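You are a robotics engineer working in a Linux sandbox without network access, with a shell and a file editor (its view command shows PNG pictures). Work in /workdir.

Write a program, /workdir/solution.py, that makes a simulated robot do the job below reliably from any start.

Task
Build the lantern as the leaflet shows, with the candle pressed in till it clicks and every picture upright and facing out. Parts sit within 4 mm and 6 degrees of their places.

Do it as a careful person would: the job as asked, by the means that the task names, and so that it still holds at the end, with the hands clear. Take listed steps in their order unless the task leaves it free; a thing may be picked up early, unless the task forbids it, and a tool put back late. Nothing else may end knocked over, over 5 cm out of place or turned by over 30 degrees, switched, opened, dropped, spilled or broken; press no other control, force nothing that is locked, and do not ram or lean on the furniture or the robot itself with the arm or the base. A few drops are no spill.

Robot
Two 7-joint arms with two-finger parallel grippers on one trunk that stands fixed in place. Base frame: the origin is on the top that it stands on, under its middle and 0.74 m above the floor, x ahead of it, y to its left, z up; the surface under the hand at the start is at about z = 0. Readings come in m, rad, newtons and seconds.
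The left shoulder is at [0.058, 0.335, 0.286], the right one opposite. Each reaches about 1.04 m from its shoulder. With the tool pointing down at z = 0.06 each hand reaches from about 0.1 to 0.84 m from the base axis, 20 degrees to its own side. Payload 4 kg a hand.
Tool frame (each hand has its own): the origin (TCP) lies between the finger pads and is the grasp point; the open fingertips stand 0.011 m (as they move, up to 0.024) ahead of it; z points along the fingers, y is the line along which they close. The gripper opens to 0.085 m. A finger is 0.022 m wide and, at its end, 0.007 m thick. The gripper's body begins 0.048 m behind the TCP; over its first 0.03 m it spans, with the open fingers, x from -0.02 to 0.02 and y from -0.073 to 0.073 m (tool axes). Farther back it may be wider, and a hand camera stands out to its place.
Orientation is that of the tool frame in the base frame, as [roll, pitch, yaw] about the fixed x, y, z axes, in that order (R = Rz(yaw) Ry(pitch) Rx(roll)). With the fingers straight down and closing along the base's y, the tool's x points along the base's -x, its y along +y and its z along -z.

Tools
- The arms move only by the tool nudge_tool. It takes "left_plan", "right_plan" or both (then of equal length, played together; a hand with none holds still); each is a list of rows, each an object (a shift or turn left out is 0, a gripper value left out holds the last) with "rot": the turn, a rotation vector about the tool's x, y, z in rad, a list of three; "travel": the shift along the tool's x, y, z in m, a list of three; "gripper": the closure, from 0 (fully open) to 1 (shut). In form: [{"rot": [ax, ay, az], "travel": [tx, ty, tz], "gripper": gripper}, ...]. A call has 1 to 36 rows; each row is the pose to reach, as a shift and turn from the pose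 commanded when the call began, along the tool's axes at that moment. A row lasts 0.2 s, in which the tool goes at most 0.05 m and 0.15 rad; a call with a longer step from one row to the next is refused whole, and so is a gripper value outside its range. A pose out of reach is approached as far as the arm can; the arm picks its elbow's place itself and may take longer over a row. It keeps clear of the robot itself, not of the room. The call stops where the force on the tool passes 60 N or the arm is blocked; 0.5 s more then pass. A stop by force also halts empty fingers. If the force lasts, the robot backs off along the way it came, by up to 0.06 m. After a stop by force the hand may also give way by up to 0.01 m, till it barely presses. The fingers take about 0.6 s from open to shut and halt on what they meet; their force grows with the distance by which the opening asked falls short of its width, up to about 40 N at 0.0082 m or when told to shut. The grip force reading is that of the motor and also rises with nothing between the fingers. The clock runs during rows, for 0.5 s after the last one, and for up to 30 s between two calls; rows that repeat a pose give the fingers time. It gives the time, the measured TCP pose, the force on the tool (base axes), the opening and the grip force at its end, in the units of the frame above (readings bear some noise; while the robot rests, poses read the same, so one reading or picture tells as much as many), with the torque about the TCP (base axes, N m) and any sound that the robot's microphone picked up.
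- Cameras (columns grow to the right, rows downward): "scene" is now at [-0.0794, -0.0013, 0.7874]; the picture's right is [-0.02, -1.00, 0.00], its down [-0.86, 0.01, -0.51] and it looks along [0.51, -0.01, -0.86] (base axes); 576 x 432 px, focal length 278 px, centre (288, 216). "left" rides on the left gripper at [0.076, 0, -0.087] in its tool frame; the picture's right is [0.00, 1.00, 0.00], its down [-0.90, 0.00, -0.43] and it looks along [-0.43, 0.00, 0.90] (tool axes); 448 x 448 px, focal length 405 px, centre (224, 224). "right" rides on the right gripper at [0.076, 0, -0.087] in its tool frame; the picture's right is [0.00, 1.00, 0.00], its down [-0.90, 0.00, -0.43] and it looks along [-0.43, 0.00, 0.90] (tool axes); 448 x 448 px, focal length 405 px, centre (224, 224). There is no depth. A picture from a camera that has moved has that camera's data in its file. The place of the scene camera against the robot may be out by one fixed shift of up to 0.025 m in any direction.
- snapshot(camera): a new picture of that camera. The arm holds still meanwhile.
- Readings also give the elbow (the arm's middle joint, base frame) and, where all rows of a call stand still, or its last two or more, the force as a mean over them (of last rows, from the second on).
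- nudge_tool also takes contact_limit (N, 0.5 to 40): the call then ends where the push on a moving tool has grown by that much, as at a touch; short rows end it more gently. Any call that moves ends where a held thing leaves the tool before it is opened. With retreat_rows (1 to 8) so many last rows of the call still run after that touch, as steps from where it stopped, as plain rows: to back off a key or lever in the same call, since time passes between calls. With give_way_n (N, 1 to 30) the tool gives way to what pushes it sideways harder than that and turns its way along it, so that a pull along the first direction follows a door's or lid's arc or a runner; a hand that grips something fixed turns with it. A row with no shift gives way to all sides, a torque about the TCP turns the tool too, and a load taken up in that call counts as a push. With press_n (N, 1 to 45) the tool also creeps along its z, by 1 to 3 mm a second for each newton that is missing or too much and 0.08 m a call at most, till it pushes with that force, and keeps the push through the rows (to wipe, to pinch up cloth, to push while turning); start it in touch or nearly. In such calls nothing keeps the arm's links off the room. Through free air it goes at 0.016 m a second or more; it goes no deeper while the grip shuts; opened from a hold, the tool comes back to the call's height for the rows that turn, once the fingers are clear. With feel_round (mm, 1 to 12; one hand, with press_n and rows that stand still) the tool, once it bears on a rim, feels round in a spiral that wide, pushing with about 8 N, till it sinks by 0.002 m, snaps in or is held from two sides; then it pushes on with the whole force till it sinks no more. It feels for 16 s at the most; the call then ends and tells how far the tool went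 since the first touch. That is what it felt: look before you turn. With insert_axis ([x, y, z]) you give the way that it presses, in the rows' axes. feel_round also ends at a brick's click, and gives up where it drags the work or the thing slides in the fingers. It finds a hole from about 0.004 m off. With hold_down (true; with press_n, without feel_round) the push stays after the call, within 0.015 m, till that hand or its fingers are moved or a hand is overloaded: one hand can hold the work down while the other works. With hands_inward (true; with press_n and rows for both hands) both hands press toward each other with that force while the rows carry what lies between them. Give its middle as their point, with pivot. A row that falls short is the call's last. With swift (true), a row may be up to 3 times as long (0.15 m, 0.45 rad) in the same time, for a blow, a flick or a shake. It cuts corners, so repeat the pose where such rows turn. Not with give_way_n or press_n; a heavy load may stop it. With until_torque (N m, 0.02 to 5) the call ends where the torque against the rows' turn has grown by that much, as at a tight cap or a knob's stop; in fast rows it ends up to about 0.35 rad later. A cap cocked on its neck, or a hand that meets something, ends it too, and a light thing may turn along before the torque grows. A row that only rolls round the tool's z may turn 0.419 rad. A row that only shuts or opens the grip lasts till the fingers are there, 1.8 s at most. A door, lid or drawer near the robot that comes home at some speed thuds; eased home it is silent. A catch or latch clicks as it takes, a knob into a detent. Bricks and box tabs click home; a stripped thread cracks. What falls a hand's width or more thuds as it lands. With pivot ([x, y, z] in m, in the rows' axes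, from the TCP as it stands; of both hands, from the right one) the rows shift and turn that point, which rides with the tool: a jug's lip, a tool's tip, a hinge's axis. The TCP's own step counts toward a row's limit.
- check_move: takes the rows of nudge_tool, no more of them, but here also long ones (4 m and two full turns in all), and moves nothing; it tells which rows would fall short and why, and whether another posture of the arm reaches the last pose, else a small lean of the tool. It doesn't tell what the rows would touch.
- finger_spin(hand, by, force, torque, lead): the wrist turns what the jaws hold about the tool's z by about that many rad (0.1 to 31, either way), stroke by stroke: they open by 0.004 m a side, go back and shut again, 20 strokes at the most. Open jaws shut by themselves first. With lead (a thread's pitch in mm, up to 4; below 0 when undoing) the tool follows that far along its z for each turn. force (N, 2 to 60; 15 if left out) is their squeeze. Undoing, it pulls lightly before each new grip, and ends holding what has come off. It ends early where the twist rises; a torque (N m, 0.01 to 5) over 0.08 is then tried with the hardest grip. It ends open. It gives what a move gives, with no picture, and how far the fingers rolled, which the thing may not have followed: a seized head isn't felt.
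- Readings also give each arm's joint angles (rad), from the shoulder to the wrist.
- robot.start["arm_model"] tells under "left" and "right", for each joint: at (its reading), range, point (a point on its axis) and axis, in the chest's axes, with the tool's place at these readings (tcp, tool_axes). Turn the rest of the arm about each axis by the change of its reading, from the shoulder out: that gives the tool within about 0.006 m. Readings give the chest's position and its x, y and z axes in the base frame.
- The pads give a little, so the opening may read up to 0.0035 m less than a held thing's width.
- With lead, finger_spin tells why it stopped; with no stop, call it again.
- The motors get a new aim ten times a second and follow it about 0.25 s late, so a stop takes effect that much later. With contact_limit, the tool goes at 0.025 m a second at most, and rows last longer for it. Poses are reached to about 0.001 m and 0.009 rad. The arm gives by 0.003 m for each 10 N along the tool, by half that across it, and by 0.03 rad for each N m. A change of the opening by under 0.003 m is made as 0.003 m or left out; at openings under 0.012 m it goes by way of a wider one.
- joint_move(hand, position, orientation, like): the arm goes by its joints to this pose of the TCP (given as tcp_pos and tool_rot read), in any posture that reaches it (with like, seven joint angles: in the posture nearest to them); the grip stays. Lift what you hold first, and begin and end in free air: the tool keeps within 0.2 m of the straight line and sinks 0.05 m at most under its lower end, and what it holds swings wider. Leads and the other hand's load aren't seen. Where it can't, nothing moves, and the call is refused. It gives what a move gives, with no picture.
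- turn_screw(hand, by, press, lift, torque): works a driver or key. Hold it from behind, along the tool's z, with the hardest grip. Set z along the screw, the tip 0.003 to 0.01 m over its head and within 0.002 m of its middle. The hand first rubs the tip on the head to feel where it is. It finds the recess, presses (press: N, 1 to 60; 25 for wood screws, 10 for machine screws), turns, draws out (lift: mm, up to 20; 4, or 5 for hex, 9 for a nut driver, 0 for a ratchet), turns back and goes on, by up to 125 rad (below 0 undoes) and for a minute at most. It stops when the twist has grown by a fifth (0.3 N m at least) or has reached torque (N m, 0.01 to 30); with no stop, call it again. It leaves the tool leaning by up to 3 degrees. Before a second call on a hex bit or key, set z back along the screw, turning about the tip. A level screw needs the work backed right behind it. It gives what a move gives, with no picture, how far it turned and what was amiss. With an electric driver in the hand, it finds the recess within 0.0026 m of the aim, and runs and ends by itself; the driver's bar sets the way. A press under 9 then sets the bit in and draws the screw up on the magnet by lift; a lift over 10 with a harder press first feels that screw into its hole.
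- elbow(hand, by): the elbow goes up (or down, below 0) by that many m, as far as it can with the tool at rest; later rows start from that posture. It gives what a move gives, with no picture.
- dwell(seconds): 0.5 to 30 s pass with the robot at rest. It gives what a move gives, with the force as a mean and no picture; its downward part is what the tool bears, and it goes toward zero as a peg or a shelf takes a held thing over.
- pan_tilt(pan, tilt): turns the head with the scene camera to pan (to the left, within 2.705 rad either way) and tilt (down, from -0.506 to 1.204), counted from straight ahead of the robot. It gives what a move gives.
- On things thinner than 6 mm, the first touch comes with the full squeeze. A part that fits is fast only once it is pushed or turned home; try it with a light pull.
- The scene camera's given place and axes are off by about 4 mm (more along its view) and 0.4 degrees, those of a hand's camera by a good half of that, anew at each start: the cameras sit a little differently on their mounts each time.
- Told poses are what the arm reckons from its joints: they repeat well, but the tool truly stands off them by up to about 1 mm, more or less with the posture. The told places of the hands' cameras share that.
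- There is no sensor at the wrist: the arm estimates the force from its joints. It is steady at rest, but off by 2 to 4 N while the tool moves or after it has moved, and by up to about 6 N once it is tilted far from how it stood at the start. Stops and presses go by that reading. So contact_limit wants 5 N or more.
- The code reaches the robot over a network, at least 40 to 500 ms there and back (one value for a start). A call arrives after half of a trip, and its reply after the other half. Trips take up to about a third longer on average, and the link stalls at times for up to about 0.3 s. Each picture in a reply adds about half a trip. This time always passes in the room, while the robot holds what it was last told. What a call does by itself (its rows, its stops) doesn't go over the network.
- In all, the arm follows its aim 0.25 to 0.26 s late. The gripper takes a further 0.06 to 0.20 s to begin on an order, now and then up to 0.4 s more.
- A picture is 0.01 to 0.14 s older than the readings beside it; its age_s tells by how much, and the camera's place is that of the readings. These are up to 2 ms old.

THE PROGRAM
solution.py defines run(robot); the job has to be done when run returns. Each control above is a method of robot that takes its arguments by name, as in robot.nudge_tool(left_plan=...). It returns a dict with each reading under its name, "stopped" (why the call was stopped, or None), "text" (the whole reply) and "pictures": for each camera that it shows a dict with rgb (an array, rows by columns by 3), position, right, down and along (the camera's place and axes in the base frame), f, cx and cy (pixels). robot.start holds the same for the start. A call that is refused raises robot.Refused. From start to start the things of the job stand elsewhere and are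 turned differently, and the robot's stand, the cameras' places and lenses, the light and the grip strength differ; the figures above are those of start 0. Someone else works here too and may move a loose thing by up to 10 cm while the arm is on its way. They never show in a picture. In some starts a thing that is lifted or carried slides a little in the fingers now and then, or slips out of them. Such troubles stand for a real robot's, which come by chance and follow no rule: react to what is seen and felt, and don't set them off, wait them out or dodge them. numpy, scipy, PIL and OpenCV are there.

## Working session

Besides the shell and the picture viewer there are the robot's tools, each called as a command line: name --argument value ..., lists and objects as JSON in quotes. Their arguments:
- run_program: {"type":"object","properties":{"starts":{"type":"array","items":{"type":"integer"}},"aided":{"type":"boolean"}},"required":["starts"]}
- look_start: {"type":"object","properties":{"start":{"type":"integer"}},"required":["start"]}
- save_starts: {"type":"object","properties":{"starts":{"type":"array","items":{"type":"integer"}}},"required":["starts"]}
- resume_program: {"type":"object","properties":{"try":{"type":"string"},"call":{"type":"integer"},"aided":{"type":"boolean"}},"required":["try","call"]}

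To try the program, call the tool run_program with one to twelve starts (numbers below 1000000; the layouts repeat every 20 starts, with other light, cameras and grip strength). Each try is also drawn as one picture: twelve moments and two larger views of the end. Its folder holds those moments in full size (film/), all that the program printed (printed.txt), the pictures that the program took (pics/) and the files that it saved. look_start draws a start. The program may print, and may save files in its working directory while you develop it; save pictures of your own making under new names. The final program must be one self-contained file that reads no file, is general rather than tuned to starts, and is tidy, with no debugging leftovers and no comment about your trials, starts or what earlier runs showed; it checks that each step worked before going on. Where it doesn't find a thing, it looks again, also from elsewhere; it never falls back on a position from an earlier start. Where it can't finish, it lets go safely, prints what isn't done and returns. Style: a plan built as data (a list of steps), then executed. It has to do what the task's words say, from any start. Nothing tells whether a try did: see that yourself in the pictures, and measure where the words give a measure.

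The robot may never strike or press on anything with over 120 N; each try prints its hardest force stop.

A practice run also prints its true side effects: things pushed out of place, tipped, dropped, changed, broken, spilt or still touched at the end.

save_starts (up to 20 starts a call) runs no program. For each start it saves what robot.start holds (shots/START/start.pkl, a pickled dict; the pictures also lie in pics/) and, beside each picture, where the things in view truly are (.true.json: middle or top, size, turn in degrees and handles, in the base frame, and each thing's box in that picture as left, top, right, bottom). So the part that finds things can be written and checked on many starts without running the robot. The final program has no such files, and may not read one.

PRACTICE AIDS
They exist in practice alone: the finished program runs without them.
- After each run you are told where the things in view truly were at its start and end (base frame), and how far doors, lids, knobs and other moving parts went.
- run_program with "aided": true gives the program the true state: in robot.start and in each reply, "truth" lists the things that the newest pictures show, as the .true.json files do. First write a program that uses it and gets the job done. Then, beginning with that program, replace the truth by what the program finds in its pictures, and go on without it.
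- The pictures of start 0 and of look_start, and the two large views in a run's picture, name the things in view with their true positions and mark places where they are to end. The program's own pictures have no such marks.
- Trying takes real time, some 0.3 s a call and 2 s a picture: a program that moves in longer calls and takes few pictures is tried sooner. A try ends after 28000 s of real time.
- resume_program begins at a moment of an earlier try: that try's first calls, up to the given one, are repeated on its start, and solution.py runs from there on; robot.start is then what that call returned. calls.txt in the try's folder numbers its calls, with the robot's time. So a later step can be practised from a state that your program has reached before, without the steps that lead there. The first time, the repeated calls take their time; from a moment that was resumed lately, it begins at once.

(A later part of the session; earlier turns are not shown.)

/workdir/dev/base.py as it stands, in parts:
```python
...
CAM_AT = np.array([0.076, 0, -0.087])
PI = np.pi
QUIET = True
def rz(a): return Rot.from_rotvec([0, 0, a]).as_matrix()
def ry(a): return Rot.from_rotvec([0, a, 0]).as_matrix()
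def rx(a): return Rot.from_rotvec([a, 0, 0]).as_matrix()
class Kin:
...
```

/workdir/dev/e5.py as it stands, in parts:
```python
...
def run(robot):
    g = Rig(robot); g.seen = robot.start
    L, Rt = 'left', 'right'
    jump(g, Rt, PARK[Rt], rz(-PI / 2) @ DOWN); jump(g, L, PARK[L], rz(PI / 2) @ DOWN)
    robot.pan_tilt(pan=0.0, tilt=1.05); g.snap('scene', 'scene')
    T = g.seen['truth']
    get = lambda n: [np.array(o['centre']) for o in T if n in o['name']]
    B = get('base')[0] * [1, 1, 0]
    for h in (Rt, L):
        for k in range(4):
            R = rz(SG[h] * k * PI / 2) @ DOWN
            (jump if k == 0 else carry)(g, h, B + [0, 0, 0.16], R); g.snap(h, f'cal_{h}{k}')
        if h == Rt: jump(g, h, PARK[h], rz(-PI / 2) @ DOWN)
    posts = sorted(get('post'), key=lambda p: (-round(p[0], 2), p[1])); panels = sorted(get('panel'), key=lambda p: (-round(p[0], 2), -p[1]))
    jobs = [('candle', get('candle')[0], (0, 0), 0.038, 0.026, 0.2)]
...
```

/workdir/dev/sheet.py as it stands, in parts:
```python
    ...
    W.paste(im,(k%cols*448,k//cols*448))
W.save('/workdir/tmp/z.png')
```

```bash
cd /workdir; ls runs; cut -c1-260 runs/*_start2/printed.txt | head -120
```

```text
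002_start0
003_start0
004_start0
005_start0
006_start1
006_start2
006_start3
006_start4
0candle left [ 0.  0. -1.] [0.21 0.1  0.  ]
    0candle_shut rel [ 0. -0.  3.] tilt 0 yaw -90.0 w 0.0381 44.5
    0candle_lift rel [0. 0. 3.] tilt 0 yaw -78.0 w 0.0372 45.2
    0candle_over rel [ 0. -0.  3.] tilt 0 yaw -78.0 w 0.0372 44.7
    0candle_hover rel [ 0. -0.  3.] tilt 0 yaw -78.0 w 0.0372 44.7
    short by -0.3 True
    end {'name': 'electric candle', 'centre': [0.285, -0.04, 0.061], 'size': [0.038, 0.038, 0.052], 'yaw': -78.0, 'tilt': 0, 'foot_top_z': [0.035, 0.087]}
1post left [ 0.  0. -1.] [0.345 0.225 0.   ]
    1post_shut rel [-0.  0. 48.] tilt 0 yaw -90.0 w 0.0161 44.9
    1post_lift rel [ 0.  0. 48.] tilt 0 yaw -90.0 w 0.0161 44.8
    1post_over rel [ 1. -1. 48.] tilt 0 yaw -90.0 w 0.0161 44.9
    1post_hover rel [-0. -0. 49.] tilt 0 yaw -90.0 w 0.0161 44.8
    short by 0.1 False
    end {'name': 'grooved post', 'centre': [0.243, -0.082, 0.07], 'size': [0.016, 0.016, 0.108], 'yaw': -90.0, 'tilt': 0, 'foot_top_z': [0.016, 0.124]}
2post left [ 0.  0. -1.] [0.345 0.3   0.   ]
    2post_shut rel [-0. -0. 48.] tilt 0 yaw -90.0 w 0.0161 45.3
    2post_lift rel [-0. -0. 49.] tilt 0 yaw -90.0 w 0.0161 45.3
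    2post_over rel [-0. -0. 48.] tilt 0 yaw -90.0 w 0.0161 44.9
    2post_hover rel [-1.  0. 48.] tilt 0 yaw -90.0 w 0.0161 44.7
    short by 0.3 False
    end {'name': 'grooved post', 'centre': [0.243, 0.002, 0.07], 'size': [0.016, 0.016, 0.108], 'yaw': -90.0, 'tilt': 0, 'foot_top_z': [0.016, 0.124]}
3post left [-0.12  0.   -0.99] [0.225 0.225 0.   ]
    3post_shut rel [ 6.  1. 48.] tilt 0 yaw -90.0 w 0.0161 45.2
    3post_lift rel [ 6.  1. 48.] tilt 0 yaw -90.0 w 0.0161 44.8
    3post_over rel [ 5.  0. 48.] tilt 0 yaw -90.0 w 0.0161 44.4
    3post_hover rel [ 6.  0. 47.] tilt 0 yaw -90.0 w 0.0161 45.2
    short by -0.0 False
    end {'name': 'grooved post', 'centre': [0.327, -0.082, 0.07], 'size': [0.016, 0.016, 0.108], 'yaw': -90.0, 'tilt': 0, 'foot_top_z': [0.016, 0.124]}
4post left [-0.24  0.   -0.97] [0.225 0.3   0.   ]
    4post_shut rel [12.  0. 47.] tilt 0 yaw -90.0 w 0.0161 45.1
    4post_lift rel [12. -0. 46.] tilt 0 yaw -90.0 w 0.0161 44.7
    4post_over rel [12.  0. 47.] tilt 0 yaw -90.0 w 0.0161 45.1
    4post_hover rel [11.  0. 47.] tilt 0 yaw -90.0 w 0.0161 44.8
    short by 0.7 False
    end {'name': 'grooved post', 'centre': [0.327, 0.002, 0.07], 'size': [0.016, 0.016, 0.108], 'yaw': -90.0, 'tilt': 0, 'foot_top_z': [0.016, 0.124]}
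5panel right [ 0.  0. -1.] [ 0.346 -0.2    0.   ]
    5panel_shut rel [-0.  1. 43.] tilt 2 yaw -90.0 w 0.0029 39.2
    5panel_lift rel [ 0.  1. 44.] tilt 0 yaw -90.0 w 0.0029 39.5
    5panel_over rel [ 0. -1. 43.] tilt 0 yaw 90.0 w 0.0029 39.5
    5panel_hover rel [-0. -1. 43.] tilt 0 yaw 90.0 w 0.0029 39.6
    short by 0.5 False
    end {'name': 'picture panel', 'centre': [0.327, -0.04, 0.078], 'size': [0.075, 0.003, 0.088], 'yaw': 90.0, 'tilt': 0, 'foot_top_z': [0.034, 0.122]}
6panel right [ 0.  0. -1.] [ 0.346 -0.325  0.   ]
    6panel_shut rel [-0.  0. 43.] tilt 2 yaw -90.0 w 0.0029 39.5
    6panel_lift rel [-0. -0. 43.] tilt 0 yaw -90.0 w 0.0029 39.3
    6panel_over rel [ 0.  0. 43.] tilt 0 yaw 180.0 w 0.0029 39.4
    6panel_hover rel [ 0. -0. 43.] tilt 0 yaw -180.0 w 0.0029 39.5
    short by -0.1 False
    end {'name': 'picture panel', 'centre': [0.285, 0.002, 0.078], 'size': [0.075, 0.003, 0.088], 'yaw': -180.0, 'tilt': 0, 'foot_top_z': [0.034, 0.122]}
7panel left [ 0.  0. -1.] [ 0.216 -0.2    0.   ]
    7panel_shut rel [ 0. -0. 43.] tilt 2 yaw -90.0 w 0.0029 39.6
    7panel_lift rel [ 1. -0. 44.] tilt 0 yaw -90.0 w 0.0029 39.6
    7panel_over rel [-1.  1. 43.] tilt 0 yaw 0.0 w 0.0029 39.1
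    7panel_hover rel [-0.  0. 43.] tilt 0 yaw 0.0 w 0.0029 39.5
    short by 0.2 False
    end {'name': 'picture panel', 'centre': [0.286, -0.082, 0.078], 'size': [0.075, 0.003, 0.088], 'yaw': 0.0, 'tilt': 0, 'foot_top_z': [0.034, 0.122]}
8panel left [ 0.  0. -1.] [ 0.216 -0.325  0.   ]
    8panel_shut rel [ 0. -0. 43.] tilt 2 yaw -90.0 w 0.0029 39.0
    8panel_lift rel [ 0.  0. 43.] tilt 0 yaw -90.0 w 0.0029 39.9
    8panel_over rel [-0. -0. 43.] tilt 0 yaw -90.0 w 0.0029 39.7
    8panel_hover rel [ 0. -1. 43.] tilt 0 yaw -90.0 w 0.0029 39.3
    short by 0.2 False
    end {'name': 'picture panel', 'centre': [0.243, -0.041, 0.078], 'size': [0.075, 0.003, 0.088], 'yaw': -90.0, 'tilt': 0, 'foot_top_z': [0.034, 0.122]}
9roof left [ 0.  0. -1.] [0.365 0.12  0.   ]
    9roof_shut rel [ 0. -0. 34.] tilt 0 yaw -90.0 w 0.0216 45.4
    9roof_lift rel [ 0.  0. 35.] tilt 0 yaw -90.0 w 0.0216 45.0
    9roof_over rel [ 1. -0. 35.] tilt 0 yaw -90.0 w 0.0216 44.2
    9roof_hover rel [ 0.  0. 34.] tilt 0 yaw -90.0 w 0.0216 44.7
    short by -0.1 False
    end {'name': 'lantern roof', 'centre': [0.285, -0.041, 0.15], 'size': [0.122, 0.122, 0.067], 'yaw': -90.0, 'tilt': 0, 'foot_top_z': [0.116, 0.183]}
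```

```bash
cd /workdir; python3 - <<'EOF'
from PIL import Image
W=Image.new('RGB',(576*2,432))
W.paste(Image.open('runs/006_start3/v_scene.png'),(0,0)); W.paste(Image.open('runs/006_start2/v_scene.png'),(576,0)); W.save('tmp/z.png')
s=open('dev/base.py').read()
s=s.replace("PI = np.pi\n","PI = np.pi\nimport builtins\ndef print(*a):\n    with open('log.txt', 'a') as f: builtins.print(*a, file=f)\n",1)
open('dev/base.py','w').write(s)
s=open('dev/e5.py').read()
s=s.replace("T = g.seen['truth']\n","T = list({(o['name'], round(o['centre'][0] * 50 + .13), round(o['centre'][1] * 50 + .13)): o for o in robot.start['truth'] + g.seen['truth']}.values())\n")
open('dev/e5.py','w').write(s)
EOF
cat runs/006_start3/printed.txt | head -5 | cut -c1-300; cat dev/base.py dev/e5.py > solution.py; grep -h "MOVED\|SLID\|DROP\|JUMP\| move" runs/006*/printed.txt | cut -c1-250
```

```text
Traceback (most recent call last):
```

View /workdir/tmp/z.png

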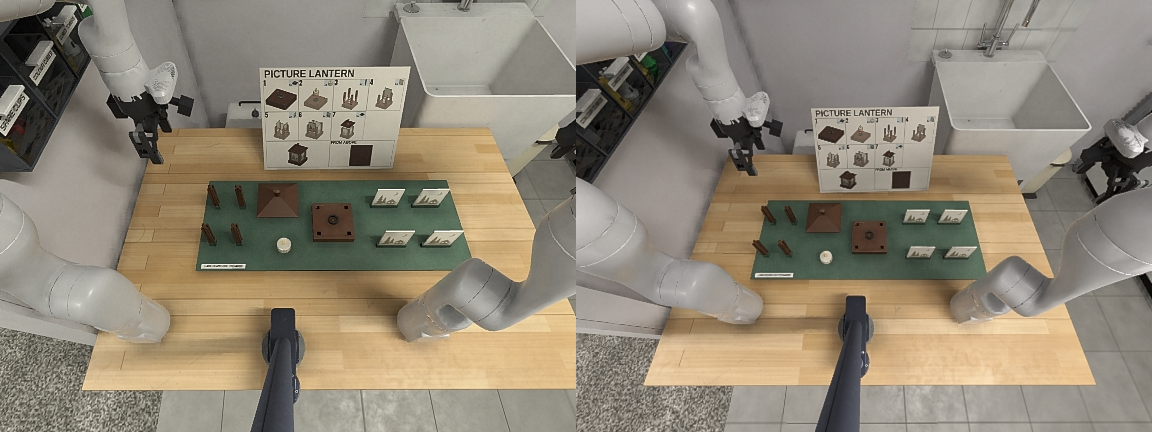

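run_program --starts '[3,5,6,7,8,9,10,11,12,13,14,19]' --aided true

```text
start 3: the program ran to its end; ended at 304 s after 223 calls; force stops 0; side effects: none; picture: runs/007_start3/film.png
truly, at the start (base frame, m): grooved post middle [0.275, 0.125, 0.062], turned -90.0 degrees; grooved post middle [0.275, 0.2, 0.062], turned -90.0 degrees; grooved post middle [0.395, 0.125, 0.062], turned -90.0 degrees; grooved post middle [0.395, 0.2, 0.062], turned -90.0 degrees; picture panel middle [0.266, -0.3, 0.052], turned -90.0 degrees; picture panel middle [0.266, -0.425, 0.052], turned -90.0 degrees; picture panel middle [0.396, -0.3, 0.052], turned -90.0 degrees; picture panel middle [0.396, -0.425, 0.052], turned -90.0 degrees; lantern roof middle [0.415, 0.02, 0.042], turned -90.0 degrees; electric candle middle [0.26, 0.0, 0.035], turned -90.0 degrees; lantern leaflet middle [0.638, -0.144, 0.133], turned -90.0 degrees; lantern base middle [0.335, -0.14, 0.025], turned -90.0 degrees; lantern kit board middle [0.345, -0.14, 0.013], turned -90.0 degrees
truly, at the end (base frame, m): grooved post middle [0.293, -0.182, 0.07], turned -90.0 degrees; grooved post middle [0.293, -0.098, 0.07], turned -90.0 degrees; picture panel middle [0.293, -0.141, 0.078], turned -90.0 degrees; picture panel middle [0.397, -0.3, 0.052], turned -90.0 degrees; lantern roof middle [0.335, -0.14, 0.15], turned -88.0 degrees

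start 5: the program ran to its end; ended at 386 s after 228 calls; force stops 0; side effects: none; picture: runs/007_start5/film.png
truly, at the start (base frame, m): grooved post middle [0.225, 0.225, 0.062], turned -90.0 degrees; grooved post middle [0.225, 0.3, 0.062], turned -90.0 degrees; grooved post middle [0.345, 0.225, 0.062], turned -90.0 degrees; grooved post middle [0.345, 0.3, 0.062], turned -90.0 degrees; picture panel middle [0.216, -0.2, 0.052], turned -90.0 degrees; picture panel middle [0.216, -0.325, 0.052], turned -90.0 degrees; picture panel middle [0.346, -0.2, 0.052], turned -90.0 degrees; picture panel middle [0.346, -0.325, 0.052], turned -90.0 degrees; lantern roof middle [0.365, 0.12, 0.042], turned -90.0 degrees; electric candle middle [0.21, 0.1, 0.035], turned -90.0 degrees; lantern leaflet middle [0.559, -0.098, 0.133], turned -90.0 degrees; lantern base middle [0.285, -0.04, 0.025], turned -90.0 degrees; lantern kit board middle [0.295, -0.04, 0.013], turned -90.0 degrees
truly, at the end (base frame, m): grooved post middle [0.243, -0.082, 0.07], turned -90.0 degrees; grooved post middle [0.243, 0.002, 0.07], turned -90.0 degrees; picture panel middle [0.243, -0.04, 0.078], turned -90.0 degrees; lantern roof middle [0.286, -0.04, 0.15], turned -90.0 degrees; lantern base middle [0.285, -0.04, 0.025], turned -90.0 degrees; lantern kit board middle [0.295, -0.04, 0.013], turned -90.0 degrees

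start 6: the program ran to its end; ended at 378 s after 225 calls; force stops 0; side effects: none; picture: runs/007_start6/film.png
truly, at the start (base frame, m): grooved post middle [0.275, 0.175, 0.062], turned -90.0 degrees; grooved post middle [0.275, 0.25, 0.062], turned -90.0 degrees; grooved post middle [0.395, 0.175, 0.062], turned -90.0 degrees; grooved post middle [0.395, 0.25, 0.062], turned -90.0 degrees; picture panel middle [0.267, -0.25, 0.052], turned -90.0 degrees; picture panel middle [0.267, -0.375, 0.052], turned -90.0 degrees; picture panel middle [0.397, -0.25, 0.052], turned -90.0 degrees; picture panel middle [0.397, -0.375, 0.052], turned -90.0 degrees; lantern roof middle [0.415, 0.07, 0.042], turned -90.0 degrees; electric candle middle [0.26, 0.05, 0.035], turned -90.0 degrees; lantern leaflet middle [0.627, -0.153, 0.133], turned -93.0 degrees; lantern base middle [0.335, -0.09, 0.025], turned -90.0 degrees; lantern kit board middle [0.345, -0.09, 0.013], turned -90.0 degrees
truly, at the end (base frame, m): grooved post middle [0.293, -0.132, 0.07], turned -90.0 degrees; grooved post middle [0.293, -0.048, 0.07], turned -90.0 degrees; picture panel middle [0.248, -0.212, 0.02], turned -91.0 degrees; lantern roof middle [0.335, -0.089, 0.15], turned -90.0 degrees; lantern base middle [0.335, -0.09, 0.025], turned -90.0 degrees

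start 7: the program ran to its end; ended at 336 s after 228 calls; force stops 0; side effects: none; picture: runs/007_start7/film.png
truly, at the start (base frame, m): grooved post middle [0.275, 0.175, 0.062], turned -90.0 degrees; grooved post middle [0.275, 0.25, 0.062], turned -90.0 degrees; grooved post middle [0.395, 0.175, 0.062], turned -90.0 degrees; grooved post middle [0.395, 0.25, 0.062], turned -90.0 degrees; picture panel middle [0.267, -0.25, 0.052], turned -90.0 degrees; picture panel middle [0.267, -0.375, 0.052], turned -90.0 degrees; picture panel middle [0.397, -0.25, 0.052], turned -90.0 degrees; picture panel middle [0.397, -0.375, 0.052], turned -90.0 degrees; lantern roof middle [0.415, 0.07, 0.042], turned -90.0 degrees; electric candle middle [0.26, 0.05, 0.035], turned -90.0 degrees; lantern leaflet middle [0.635, -0.18, 0.133], turned -90.0 degrees; lantern base middle [0.335, -0.09, 0.025], turned -90.0 degrees; lantern kit board middle [0.345, -0.09, 0.013], turned -90.0 degrees
truly, at the end (base frame, m): grooved post middle [0.293, -0.132, 0.07], turned -90.0 degrees; grooved post middle [0.293, -0.048, 0.07], turned -90.0 degrees; picture panel middle [0.293, -0.09, 0.078], turned -90.0 degrees; lantern roof middle [0.335, -0.09, 0.15], turned -90.0 degrees; lantern base middle [0.335, -0.09, 0.025], turned -90.0 degrees

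start 8: the program ran to its end; ended at 383 s after 228 calls; force stops 0; side effects: none; picture: runs/007_start8/film.png
truly, at the start (base frame, m): grooved post middle [0.225, 0.225, 0.062], turned -90.0 degrees; grooved post middle [0.225, 0.3, 0.062], turned -90.0 degrees; grooved post middle [0.345, 0.225, 0.062], turned -90.0 degrees; grooved post middle [0.345, 0.3, 0.062], turned -90.0 degrees; picture panel middle [0.216, -0.2, 0.052], turned -90.0 degrees; picture panel middle [0.216, -0.325, 0.052], turned -90.0 degrees; picture panel middle [0.346, -0.2, 0.052], turned -90.0 degrees; picture panel middle [0.346, -0.325, 0.052], turned -90.0 degrees; lantern roof middle [0.365, 0.12, 0.042], turned -90.0 degrees; electric candle middle [0.21, 0.1, 0.035], turned -90.0 degrees; lantern leaflet middle [0.56, -0.129, 0.133], turned -90.0 degrees; lantern base middle [0.285, -0.04, 0.025], turned -90.0 degrees; lantern kit board middle [0.295, -0.04, 0.013], turned -90.0 degrees
truly, at the end (base frame, m): grooved post middle [0.243, -0.082, 0.07], turned -90.0 degrees; grooved post middle [0.243, 0.002, 0.07], turned -90.0 degrees; picture panel middle [0.243, -0.04, 0.078], turned -90.0 degrees; lantern roof middle [0.285, -0.041, 0.15], turned -90.0 degrees; lantern base middle [0.285, -0.04, 0.025], turned -90.0 degrees; lantern kit board middle [0.295, -0.04, 0.013], turned -90.0 degrees

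start 9: the program ran to its end; ended at 334 s after 228 calls; force stops 0; side effects: none; picture: runs/007_start9/film.png
truly, at the start (base frame, m): grooved post middle [0.225, 0.225, 0.062], turned -90.0 degrees; grooved post middle [0.225, 0.3, 0.062], turned -90.0 degrees; grooved post middle [0.345, 0.225, 0.062], turned -90.0 degrees; grooved post middle [0.345, 0.3, 0.062], turned -90.0 degrees; picture panel middle [0.216, -0.2, 0.052], turned -90.0 degrees; picture panel middle [0.217, -0.325, 0.052], turned -90.0 degrees; picture panel middle [0.346, -0.2, 0.052], turned -90.0 degrees; picture panel middle [0.347, -0.325, 0.052], turned -90.0 degrees; lantern roof middle [0.365, 0.12, 0.042], turned -90.0 degrees; electric candle middle [0.21, 0.1, 0.035], turned -90.0 degrees; lantern leaflet middle [0.567, -0.147, 0.133], turned -91.0 degrees; lantern base middle [0.285, -0.04, 0.025], turned -90.0 degrees; lantern kit board middle [0.295, -0.04, 0.013], turned -90.0 degrees
truly, at the end (base frame, m): grooved post middle [0.243, -0.082, 0.07], turned -90.0 degrees; grooved post middle [0.243, 0.003, 0.07], turned -90.0 degrees; picture panel middle [0.243, -0.04, 0.078], turned -90.0 degrees; lantern roof middle [0.285, -0.04, 0.15], turned -90.0 degrees; lantern base middle [0.285, -0.04, 0.025], turned -90.0 degrees; lantern kit board middle [0.295, -0.04, 0.013], turned -90.0 degrees

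start 10: the program ran to its end; ended at 373 s after 228 calls; force stops 0; side effects: none; picture: runs/007_start10/film.png
truly, at the start (base frame, m): grooved post middle [0.275, 0.175, 0.062], turned -90.0 degrees; grooved post middle [0.275, 0.25, 0.062], turned -90.0 degrees; grooved post middle [0.395, 0.175, 0.062], turned -90.0 degrees; grooved post middle [0.395, 0.25, 0.062], turned -90.0 degrees; picture panel middle [0.266, -0.25, 0.052], turned -90.0 degrees; picture panel middle [0.266, -0.375, 0.052], turned -90.0 degrees; picture panel middle [0.396, -0.25, 0.052], turned -90.0 degrees; picture panel middle [0.396, -0.375, 0.052], turned -90.0 degrees; lantern roof middle [0.415, 0.07, 0.042], turned -90.0 degrees; electric candle middle [0.26, 0.05, 0.035], turned -90.0 degrees; lantern leaflet middle [0.625, -0.09, 0.133], turned -90.0 degrees; lantern base middle [0.335, -0.09, 0.025], turned -90.0 degrees; lantern kit board middle [0.345, -0.09, 0.013], turned -90.0 degrees
truly, at the end (base frame, m): grooved post middle [0.293, -0.132, 0.07], turned -90.0 degrees; grooved post middle [0.293, -0.048, 0.07], turned -91.0 degrees; picture panel middle [0.293, -0.09, 0.078], turned -90.0 degrees; lantern roof middle [0.335, -0.09, 0.15], turned -90.0 degrees

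start 11: the program ran to its end; ended at 348 s after 228 calls; force stops 0; side effects: none; picture: runs/007_start11/film.png
truly, at the start (base frame, m): grooved post middle [0.225, 0.225, 0.062], turned -90.0 degrees; grooved post middle [0.225, 0.3, 0.062], turned -90.0 degrees; grooved post middle [0.345, 0.225, 0.062], turned -90.0 degrees; grooved post middle [0.345, 0.3, 0.062], turned -90.0 degrees; picture panel middle [0.216, -0.2, 0.052], turned -90.0 degrees; picture panel middle [0.217, -0.325, 0.052], turned -90.0 degrees; picture panel middle [0.346, -0.2, 0.052], turned -90.0 degrees; picture panel middle [0.347, -0.325, 0.052], turned -90.0 degrees; lantern roof middle [0.365, 0.12, 0.042], turned -90.0 degrees; electric candle middle [0.21, 0.1, 0.035], turned -90.0 degrees; lantern leaflet middle [0.575, -0.04, 0.133], turned -90.0 degrees; lantern base middle [0.285, -0.04, 0.025], turned -90.0 degrees; lantern kit board middle [0.295, -0.04, 0.013], turned -90.0 degrees
truly, at the end (base frame, m): grooved post middle [0.243, -0.082, 0.07], turned -90.0 degrees; grooved post middle [0.243, 0.002, 0.07], turned -90.0 degrees; picture panel middle [0.242, -0.04, 0.078], turned -90.0 degrees; lantern roof middle [0.285, -0.04, 0.15], turned -90.0 degrees; lantern leaflet middle [0.575, -0.04, 0.133], turned -90.0 degrees; lantern base middle [0.285, -0.04, 0.025], turned -90.0 degrees; lantern kit board middle [0.295, -0.04, 0.013], turned -90.0 degrees

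start 12: the program ran to its end; ended at 335 s after 228 calls; force stops 0; side effects: none; picture: runs/007_start12/film.png
truly, at the start (base frame, m): grooved post middle [0.275, 0.175, 0.062], turned -90.0 degrees; grooved post middle [0.275, 0.25, 0.062], turned -90.0 degrees; grooved post middle [0.395, 0.175, 0.062], turned -90.0 degrees; grooved post middle [0.395, 0.25, 0.062], turned -90.0 degrees; picture panel middle [0.266, -0.25, 0.052], turned -90.0 degrees; picture panel middle [0.266, -0.375, 0.052], turned -90.0 degrees; picture panel middle [0.396, -0.25, 0.052], turned -90.0 degrees; picture panel middle [0.396, -0.375, 0.052], turned -90.0 degrees; lantern roof middle [0.415, 0.07, 0.042], turned -90.0 degrees; electric candle middle [0.26, 0.05, 0.035], turned -90.0 degrees; lantern leaflet middle [0.625, -0.09, 0.133], turned -90.0 degrees; lantern base middle [0.335, -0.09, 0.025], turned -90.0 degrees; lantern kit board middle [0.345, -0.09, 0.013], turned -90.0 degrees
truly, at the end (base frame, m): grooved post middle [0.293, -0.132, 0.07], turned -90.0 degrees; grooved post middle [0.293, -0.048, 0.07], turned -90.0 degrees; picture panel middle [0.293, -0.09, 0.078], turned -90.0 degrees; lantern roof middle [0.336, -0.09, 0.15], turned -90.0 degrees; lantern base middle [0.335, -0.09, 0.025], turned -90.0 degrees

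start 13: the program ran to its end; ended at 388 s after 228 calls; force stops 0; side effects: none; picture: runs/007_start13/film.png
truly, at the start (base frame, m): grooved post middle [0.225, 0.225, 0.062], turned -90.0 degrees; grooved post middle [0.225, 0.3, 0.062], turned -90.0 degrees; grooved post middle [0.345, 0.225, 0.062], turned -90.0 degrees; grooved post middle [0.345, 0.3, 0.062], turned -90.0 degrees; picture panel middle [0.216, -0.2, 0.052], turned -90.0 degrees; picture panel middle [0.216, -0.325, 0.052], turned -90.0 degrees; picture panel middle [0.346, -0.2, 0.052], turned -90.0 degrees; picture panel middle [0.346, -0.325, 0.052], turned -90.0 degrees; lantern roof middle [0.365, 0.12, 0.042], turned -90.0 degrees; electric candle middle [0.21, 0.1, 0.035], turned -90.0 degrees; lantern leaflet middle [0.575, -0.04, 0.133], turned -90.0 degrees; lantern base middle [0.285, -0.04, 0.025], turned -90.0 degrees; lantern kit board middle [0.295, -0.04, 0.013], turned -90.0 degrees
truly, at the end (base frame, m): grooved post middle [0.243, -0.082, 0.07], turned -90.0 degrees; grooved post middle [0.243, 0.002, 0.07], turned -90.0 degrees; picture panel middle [0.243, -0.041, 0.078], turned -90.0 degrees; lantern roof middle [0.285, -0.041, 0.15], turned -90.0 degrees; lantern leaflet middle [0.575, -0.04, 0.133], turned -90.0 degrees; lantern base middle [0.285, -0.04, 0.025], turned -90.0 degrees; lantern kit board middle [0.295, -0.04, 0.013], turned -90.0 degrees

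start 14: the program ran to its end; ended at 341 s after 225 calls; force stops 0; side effects: none; picture: runs/007_start14/film.png
truly, at the start (base frame, m): grooved post middle [0.275, 0.175, 0.062], turned -90.0 degrees; grooved post middle [0.275, 0.25, 0.062], turned -90.0 degrees; grooved post middle [0.395, 0.175, 0.062], turned -90.0 degrees; grooved post middle [0.395, 0.25, 0.062], turned -90.0 degrees; picture panel middle [0.267, -0.25, 0.052], turned -90.0 degrees; picture panel middle [0.267, -0.375, 0.052], turned -90.0 degrees; picture panel middle [0.397, -0.25, 0.052], turned -90.0 degrees; picture panel middle [0.397, -0.375, 0.052], turned -90.0 degrees; lantern roof middle [0.415, 0.07, 0.042], turned -90.0 degrees; electric candle middle [0.26, 0.05, 0.035], turned -90.0 degrees; lantern leaflet middle [0.625, -0.09, 0.133], turned -90.0 degrees; lantern base middle [0.335, -0.09, 0.025], turned -90.0 degrees; lantern kit board middle [0.345, -0.09, 0.013], turned -90.0 degrees
truly, at the end (base frame, m): grooved post middle [0.298, 0.105, 0.062], turned -90.0 degrees; grooved post middle [0.293, -0.132, 0.07], turned -90.0 degrees; grooved post middle [0.293, -0.048, 0.07], turned -89.0 degrees; picture panel middle [0.293, -0.091, 0.078], turned -90.0 degrees; lantern roof middle [0.335, -0.091, 0.15], turned -88.0 degrees; lantern base middle [0.335, -0.09, 0.025], turned -90.0 degrees

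start 19: the program ran to its end; ended at 400 s after 228 calls; force stops 0; side effects: none; picture: runs/007_start19/film.png
truly, at the start (base frame, m): grooved post middle [0.225, 0.225, 0.062], turned -90.0 degrees; grooved post middle [0.225, 0.3, 0.062], turned -90.0 degrees; grooved post middle [0.345, 0.225, 0.062], turned -90.0 degrees; grooved post middle [0.345, 0.3, 0.062], turned -90.0 degrees; picture panel middle [0.216, -0.2, 0.052], turned -90.0 degrees; picture panel middle [0.217, -0.325, 0.052], turned -90.0 degrees; picture panel middle [0.346, -0.2, 0.052], turned -90.0 degrees; picture panel middle [0.347, -0.325, 0.052], turned -90.0 degrees; lantern roof middle [0.365, 0.12, 0.042], turned -90.0 degrees; electric candle middle [0.21, 0.1, 0.035], turned -90.0 degrees; lantern leaflet middle [0.575, -0.04, 0.133], turned -90.0 degrees; lantern base middle [0.285, -0.04, 0.025], turned -90.0 degrees; lantern kit board middle [0.295, -0.04, 0.013], turned -90.0 degrees
truly, at the end (base frame, m): grooved post middle [0.243, -0.082, 0.07], turned -90.0 degrees; grooved post middle [0.243, 0.002, 0.07], turned -90.0 degrees; picture panel middle [0.243, -0.041, 0.078], turned -90.0 degrees; lantern roof middle [0.285, -0.041, 0.15], turned -90.0 degrees; lantern leaflet middle [0.575, -0.04, 0.133], turned -90.0 degrees; lantern base middle [0.285, -0.04, 0.025], turned -90.0 degrees; lantern kit board middle [0.295, -0.04, 0.013], turned -90.0 degrees
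```

```bash
cd /workdir; grep "MOVED\|SLID\|DROP\|JUMP\| move\|not seen" runs/007*/log.txt | cut -c1-330 | sed 's/T \[[^]]*\]//' | head -60; for d in runs/007*; do echo $d $(grep "short by" $d/log.txt | awk '{print $3}') $(grep 9roof_shut $d/log.txt | awk '{print $NF}'); done
```

```text
runs/007_start10/log.txt:79.2 move l [ 0.335 -0.09   0.052] err [ 0.   0.  10.2] [-2. -0.  3.] F [-1.0, 0.5, 0.4]  w 0.0556 0.1 q [ 0.99  0.74  0.    1.63 -0.01  0.77 -0.98] el [0.22 0.1  0.6 ] 
runs/007_start10/log.txt:81.5 move l [ 0.335 -0.09   0.2  ] err [ -0.1  -0.3 -10.9] [ 4. -2. -5.] F [-0.4, 1.3, 0.2]  w 0.0556 0.0 q [ 1.    0.56  0.01  1.49  0.    1.1  -0.98] el [0.19 0.15 0.64] 
runs/007_start11/log.txt:   SLID
runs/007_start11/log.txt:   SLID
runs/007_start12/log.txt:74.0 move l [ 0.335 -0.09   0.052] err [ 0.1 -0.7 12. ] [ 1. -2. -2.] F [-0.2, 0.1, 0.4]  w 0.0556 0.0 q [ 0.99  0.74  0.    1.63 -0.    0.77 -0.98] el [0.22 0.1  0.6 ] 
runs/007_start12/log.txt:75.5 move l [ 0.335 -0.09   0.2  ] err [ -0.2   0.8 -11.7] [-2. -2. -2.] F [-1.0, 0.0, -0.1]  w 0.0556 0.0 q [ 0.99  0.56  0.    1.5  -0.    1.09 -0.98] el [0.19 0.15 0.64] 
runs/007_start14/log.txt:138.7 move l [ 0.3775 -0.1325  0.235 ] err [-62.8 188.2  -0.8] [ 4. -2. -3.] F [-0.3, 0.6, 0.2]  w 0.0 22.6 q [ 0.75  0.24 -0.09  1.83  0.03  1.07 -0.84] el [0.14 0.27 0.7 ] ['heard: thud', 'stopped in row 5 (left hand): the held thing left the tool; the commanded pose is now the m
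runs/007_start14/log.txt:   DROPPED
runs/007_start3/log.txt:182.7 move r [ 0.396 -0.3    0.225] err [   1.8   -0.5 -103.8] [-2. 32.  2.] F [-0.7, -0.5, -0.8]  w 0.0 34.2 q [ 0.06  0.38 -0.03  2.1   0.02  0.7   1.47] el [ 0.21 -0.33  0.68] ['stopped in row 1 (right hand): the held thing left the tool; the commanded pose is now the measured one'
runs/007_start3/log.txt:   DROPPED
runs/007_start5/log.txt:   SLID
runs/007_start5/log.txt:   SLID
runs/007_start6/log.txt:82.8 move l [ 0.335 -0.09   0.052] err [-0.2 -0.3 11.5] [-8. -2. -0.] F [0.9, -0.1, 0.5]  w 0.0555 0.2 q [ 1.    0.73  0.02  1.64 -0.02  0.76 -0.97] el [0.22 0.1  0.6 ] 
runs/007_start6/log.txt:84.4 move l [ 0.335 -0.09   0.2  ] err [  0.2  -0.3 -11.6] [ 4.  4. -0.] F [0.8, -0.7, 2.6]  w 0.0555 0.0 q [ 1.    0.56  0.02  1.48 -0.01  1.1  -0.98] el [0.18 0.14 0.64] 
runs/007_start6/log.txt:329.1 move r [ 0.2925 -0.09    0.225 ] err [ -4.8 -49.4   0.4] [-5.  7. -4.] F [-0.8, -0.4, -1.3]  w 0.0 26.5 q [ 0.27  0.11 -0.46  2.05  0.06  1.01  0.81] el [ 0.1  -0.33  0.7 ] ['heard: thud', 'stopped in row 9 (right hand): the held thing left the tool; the commanded pose is now th
runs/007_start6/log.txt:   DROPPED
runs/007_start10 -1.4 0.7 0.4 0.5 0.1 -0.2 0.2 -0.4 -0.4 0.0 20.7
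runs/007_start11 -0.5 0.4 0.5 0.5 0.5 0.3 -0.3 7.1 2.8 0.0 43.3
runs/007_start12 0.0 0.6 0.6 0.4 0.6 -0.2 -0.6 -0.2 -0.3 -0.2 25.2
runs/007_start13 0.2 0.7 -0.2 0.4 0.4 0.4 -0.1 0.6 0.3 0.0 33.3
runs/007_start14 0.1 0.7 0.1 0.5 -0.3 0.4 0.1 -0.0 0.2 28.8
runs/007_start19 -0.6 0.4 0.5 0.6 0.5 -0.2 0.2 0.8 0.7 0.2 35.6
runs/007_start3 0.4 0.2 0.5 1.3 0.3 0.2 0.1 0.2 -2.0 42.7
runs/007_start5 0.0 0.6 0.2 3.0 1.7 0.1 -0.0 0.2 2.3 4.6 30.9
runs/007_start6 -0.4 0.2 0.4 0.1 0.2 0.3 -0.5 0.2 0.2 33.1
runs/007_start7 0.3 0.7 0.5 0.8 0.6 0.3 -0.0 -0.0 -0.1 0.2 42.7
runs/007_start8 0.1 0.6 0.4 0.7 -0.0 0.1 -0.1 0.2 0.1 0.0 42.2
runs/007_start9 -0.4 2.0 0.4 0.2 0.6 0.2 -0.1 2.6 4.6 0.1 44.2
```

```bash
cd /workdir; for s in 5 11 9; do echo == $s; grep "rel" runs/007_start$s/log.txt | awk '{printf "%s", $0; if (NR%4==0) print ""}' | sed 's/ rel//g; s/tilt/t/g; s/yaw [-0-9.]* //g; s/w 0\.[0-9]* [0-9.]*//g; s/  */ /g; s/[0-9][a-z]*_\(lift\|over\|hover\)/|/g'; done; for s in 14 3 6; do echo == $s; grep -B4 -A2 DROPPED runs/007_start$s/log.txt | grep -v " move" | cut -c1-300; done; python3 - <<'EOF'
from PIL import Image
import glob
W=Image.new('RGB',(448*3,448+432))
for k,s in enumerate([14,3,6]):
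    W.paste(Image.open(glob.glob(f'runs/007_start{s}/v_*_drop.png')[0]),(k*448,0))
    W.paste(Image.open(glob.glob(f'runs/007_start{s}/v_*_dropscene.png')[0]).crop((180,100,404,316)).resize((448,432)),(k*448,448))
W.save('tmp/z.png')
EOF
```

```text
== 5
 0candle_shut [0. 0. 3.] t 0 | [ 0. -0. 4.] t 0 | [-0. -0. 3.] t 0 | [0. 0. 3.] t 0 
 1post_shut [-0. 0. 48.] t 0 | [-0. 0. 48.] t 0 | [-1. -0. 49.] t 0 | [ 1. -1. 49.] t 0 
 2post_shut [ 1. 0. 48.] t 0 | [ 0. 0. 48.] t 0 | [ 1. -0. 47.] t 0 | [ 1. 1. 48.] t 0 
 3post_shut [ 6. -0. 48.] t 0 | [ 6. -0. 48.] t 0 | [ 7. -0. 48.] t 0 | [ 6. -0. 50.] t 0 
 4post_shut [12. 0. 47.] t 0 | [12. -0. 48.] t 0 | [12. 0. 48.] t 0 | [12. -1. 49.] t 0 
 5panel_shut [-0. 0. 43.] t 2 | [ 0. 0. 42.] t 0 | [ 0. -0. 44.] t 0 | [-0. -1. 43.] t 0 
 6panel_shut [ 0. 0. 43.] t 2 | [-0. -0. 44.] t 0 | [ 0. -0. 43.] t 0 | [-0. 1. 43.] t 0 
 7panel_shut [-0. -0. 43.] t 2 | [ 0. -1. 43.] t 0 | [-0. -0. 43.] t 0 | [-0. -0. 43.] t 0 
 8panel_shut [-0. -0. 43.] t 2 | [ 0. -0. 43.] t 0 | [ 0. 0. 45.] t 0 | [ 0. 0. 45.] t 0 
 9roof_shut [ 0. -0. 34.] t 0 | [ 1. -0. 39.] t 1 | [ 0. -0. 39.] t 1 | [ 0. -1. 39.] t 1 
== 11
 0candle_shut [-0. 1. 2.] t 0 | [ 0. -0. 2.] t 0 | [-0. -0. 2.] t 0 | [-0. -0. 3.] t 0 
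 1post_shut [-0. -1. 48.] t 0 | [ 0. 0. 49.] t 0 | [-1. -0. 48.] t 0 | [-0. -0. 48.] t 0 
 2post_shut [ 0. -0. 48.] t 0 | [-0. 0. 48.] t 0 | [-0. -0. 48.] t 0 | [-1. 0. 48.] t 0 
 3post_shut [ 6. -0. 48.] t 0 | [ 6. 0. 48.] t 0 | [ 6. 0. 48.] t 0 | [ 5. 1. 47.] t 0 
 4post_shut [12. -0. 47.] t 0 | [11. -0. 47.] t 0 | [12. 0. 47.] t 0 | [11. -0. 46.] t 0 
 5panel_shut [-0. 0. 43.] t 2 | [ 0. 1. 43.] t 0 | [-1. -0. 43.] t 0 | [-0. -1. 43.] t 0 
 6panel_shut [ 0. 1. 43.] t 2 | [-0. 0. 43.] t 0 | [ 1. -0. 42.] t 0 | [ 1. 0. 42.] t 0 
 7panel_shut [-0. -0. 43.] t 1 | [-0. 1. 44.] t 0 | [-0. -0. 50.] t 0 | [-1. -1. 50.] t 0 
 8panel_shut [-0. -0. 43.] t 2 | [-0. -0. 43.] t 0 | [-0. -0. 44.] t 0 | [ 0. 1. 46.] t 0 
 9roof_shut [ 0. 0. 34.] t 0 | [ 1. 0. 35.] t 0 | [ 0. -0. 34.] t 0 | [ 1. -0. 35.] t 0 
== 9
 0candle_shut [ 0. -0. 3.] t 0 | [ 0. -0. 2.] t 0 | [-0. 0. 3.] t 0 | [-1. -0. 3.] t 0 
 1post_shut [ 0. -0. 48.] t 0 | [ 0. 0. 49.] t 0 | [-0. 0. 49.] t 0 | [ 0. 0. 49.] t 0 
 2post_shut [-0. -0. 48.] t 0 | [-1. 0. 49.] t 0 | [-0. 0. 48.] t 0 | [-1. 1. 48.] t 0 
 3post_shut [ 6. -0. 48.] t 0 | [ 5. 0. 48.] t 0 | [ 5. -0. 47.] t 0 | [ 6. 1. 48.] t 0 
 4post_shut [11. -0. 47.] t 0 | [12. 0. 47.] t 0 | [11. 0. 47.] t 0 | [11. -0. 46.] t 0 
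 5panel_shut [ 1. 0. 43.] t 2 | [ 0. -0. 44.] t 0 | [ 0. 0. 43.] t 0 | [ 0. 1. 43.] t 0 
 6panel_shut [ 0. -1. 43.] t 2 | [-0. 0. 43.] t 0 | [-0. -0. 43.] t 0 | [ 0. -0. 42.] t 0 
 7panel_shut [ 0. -0. 43.] t 2 | [-0. -0. 43.] t 0 | [-0. -0. 43.] t 0 | [-0. -0. 43.] t 0 
 8panel_shut [ 0. 0. 43.] t 2 | [ 1. 0. 44.] t 0 | [-0. 0. 43.] t 0 | [ 0. 0. 43.] t 0 
 9roof_shut [ 0. -0. 34.] t 0 | [-0. -0. 34.] t 0 | [ 0. -0. 35.] t 0 | [ 0. 0. 35.] t 0 
== 14
    3post_shut rel [ 0. -0. 48.] tilt 0 yaw -90.0 w 0.016 28.8
    3post_lift rel [ 0.  1. 48.] tilt 0 yaw -90.0 w 0.016 28.8
    3post_over rel [-17. -49. 172.] tilt 0 yaw -90.0 w 0.0 22.6
   DROPPED
   truth [('d post', [0.298, 0.105, 0.062], -90.0, 0, [0.008, 0.116]), ('d post', [0.275, 0.25, 0.062], -90.0, 0, [0.008, 0.116]), ('d post', [0.293, -0.132, 0.07], -90.0, 0, [0.016, 0.124]), ('d post', [0.293, -0.048, 0.07], -90.0, 0, [0.016, 0.124])]
   truth [('d post', [0.298, 0.105, 0.062], -90.0, 0, [0.008, 0.116]), ('d post', [0.275, 0.25, 0.062], -90.0, 0, [0.008, 0.116]), ('d post', [0.293, -0.132, 0.07], -90.0, 0, [0.016, 0.124]), ('d post', [0.293, -0.048, 0.07], -90.0, 0, [0.016, 0.124])]
== 3
    5panel_shut rel [ 0.  0. 43.] tilt 2 yaw -90.0 w 0.0027 37.7
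    5panel_lift rel [ 1.  1. 69.] tilt 3 yaw -90.0 w 0.0 34.2
    5panel_over rel [ 1.  1. 69.] tilt 3 yaw -90.0 w 0.0 34.2
   DROPPED
   truth [(' panel', [0.266, -0.3, 0.052], -90.0, 2, [0.008, 0.096]), (' panel', [0.266, -0.425, 0.052], -90.0, 2, [0.008, 0.096]), (' panel', [0.397, -0.3, 0.052], -90.0, 3, [0.008, 0.096]), (' panel', [0.396, -0.425, 0.052], -90.0, 2, [0.008, 0.096])]
   truth [(' panel', [0.266, -0.3, 0.052], -90.0, 2, [0.008, 0.096]), (' panel', [0.266, -0.425, 0.052], -90.0, 2, [0.008, 0.096]), (' panel', [0.397, -0.3, 0.052], -90.0, 3, [0.008, 0.096]), (' panel', [0.396, -0.425, 0.052], -90.0, 2, [0.008, 0.096])]
== 6
    8panel_shut rel [-0. -0. 43.] tilt 2 yaw -90.0 w 0.0027 27.7
    8panel_lift rel [-1.  1. 43.] tilt 0 yaw -90.0 w 0.0027 26.9
    8panel_over rel [  8.  48. 147.] tilt 0 yaw 0.0 w 0.0 26.5
   DROPPED
   truth [(' panel', [0.335, -0.132, 0.078], 0.0, 0, [0.034, 0.122]), (' panel', [0.248, -0.212, 0.02], -91.0, 104, [0.008, 0.033]), (' panel', [0.378, -0.09, 0.078], 90.0, 0, [0.034, 0.122]), (' panel', [0.335, -0.047, 0.078], -180.0, 0, [0.034, 0.122])]
   truth [(' panel', [0.335, -0.132, 0.078], 0.0, 0, [0.034, 0.122]), (' panel', [0.248, -0.212, 0.02], -91.0, 104, [0.008, 0.033]), (' panel', [0.378, -0.09, 0.078], 90.0, 0, [0.034, 0.122]), (' panel', [0.335, -0.047, 0.078], -180.0, 0, [0.034, 0.122])]
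```

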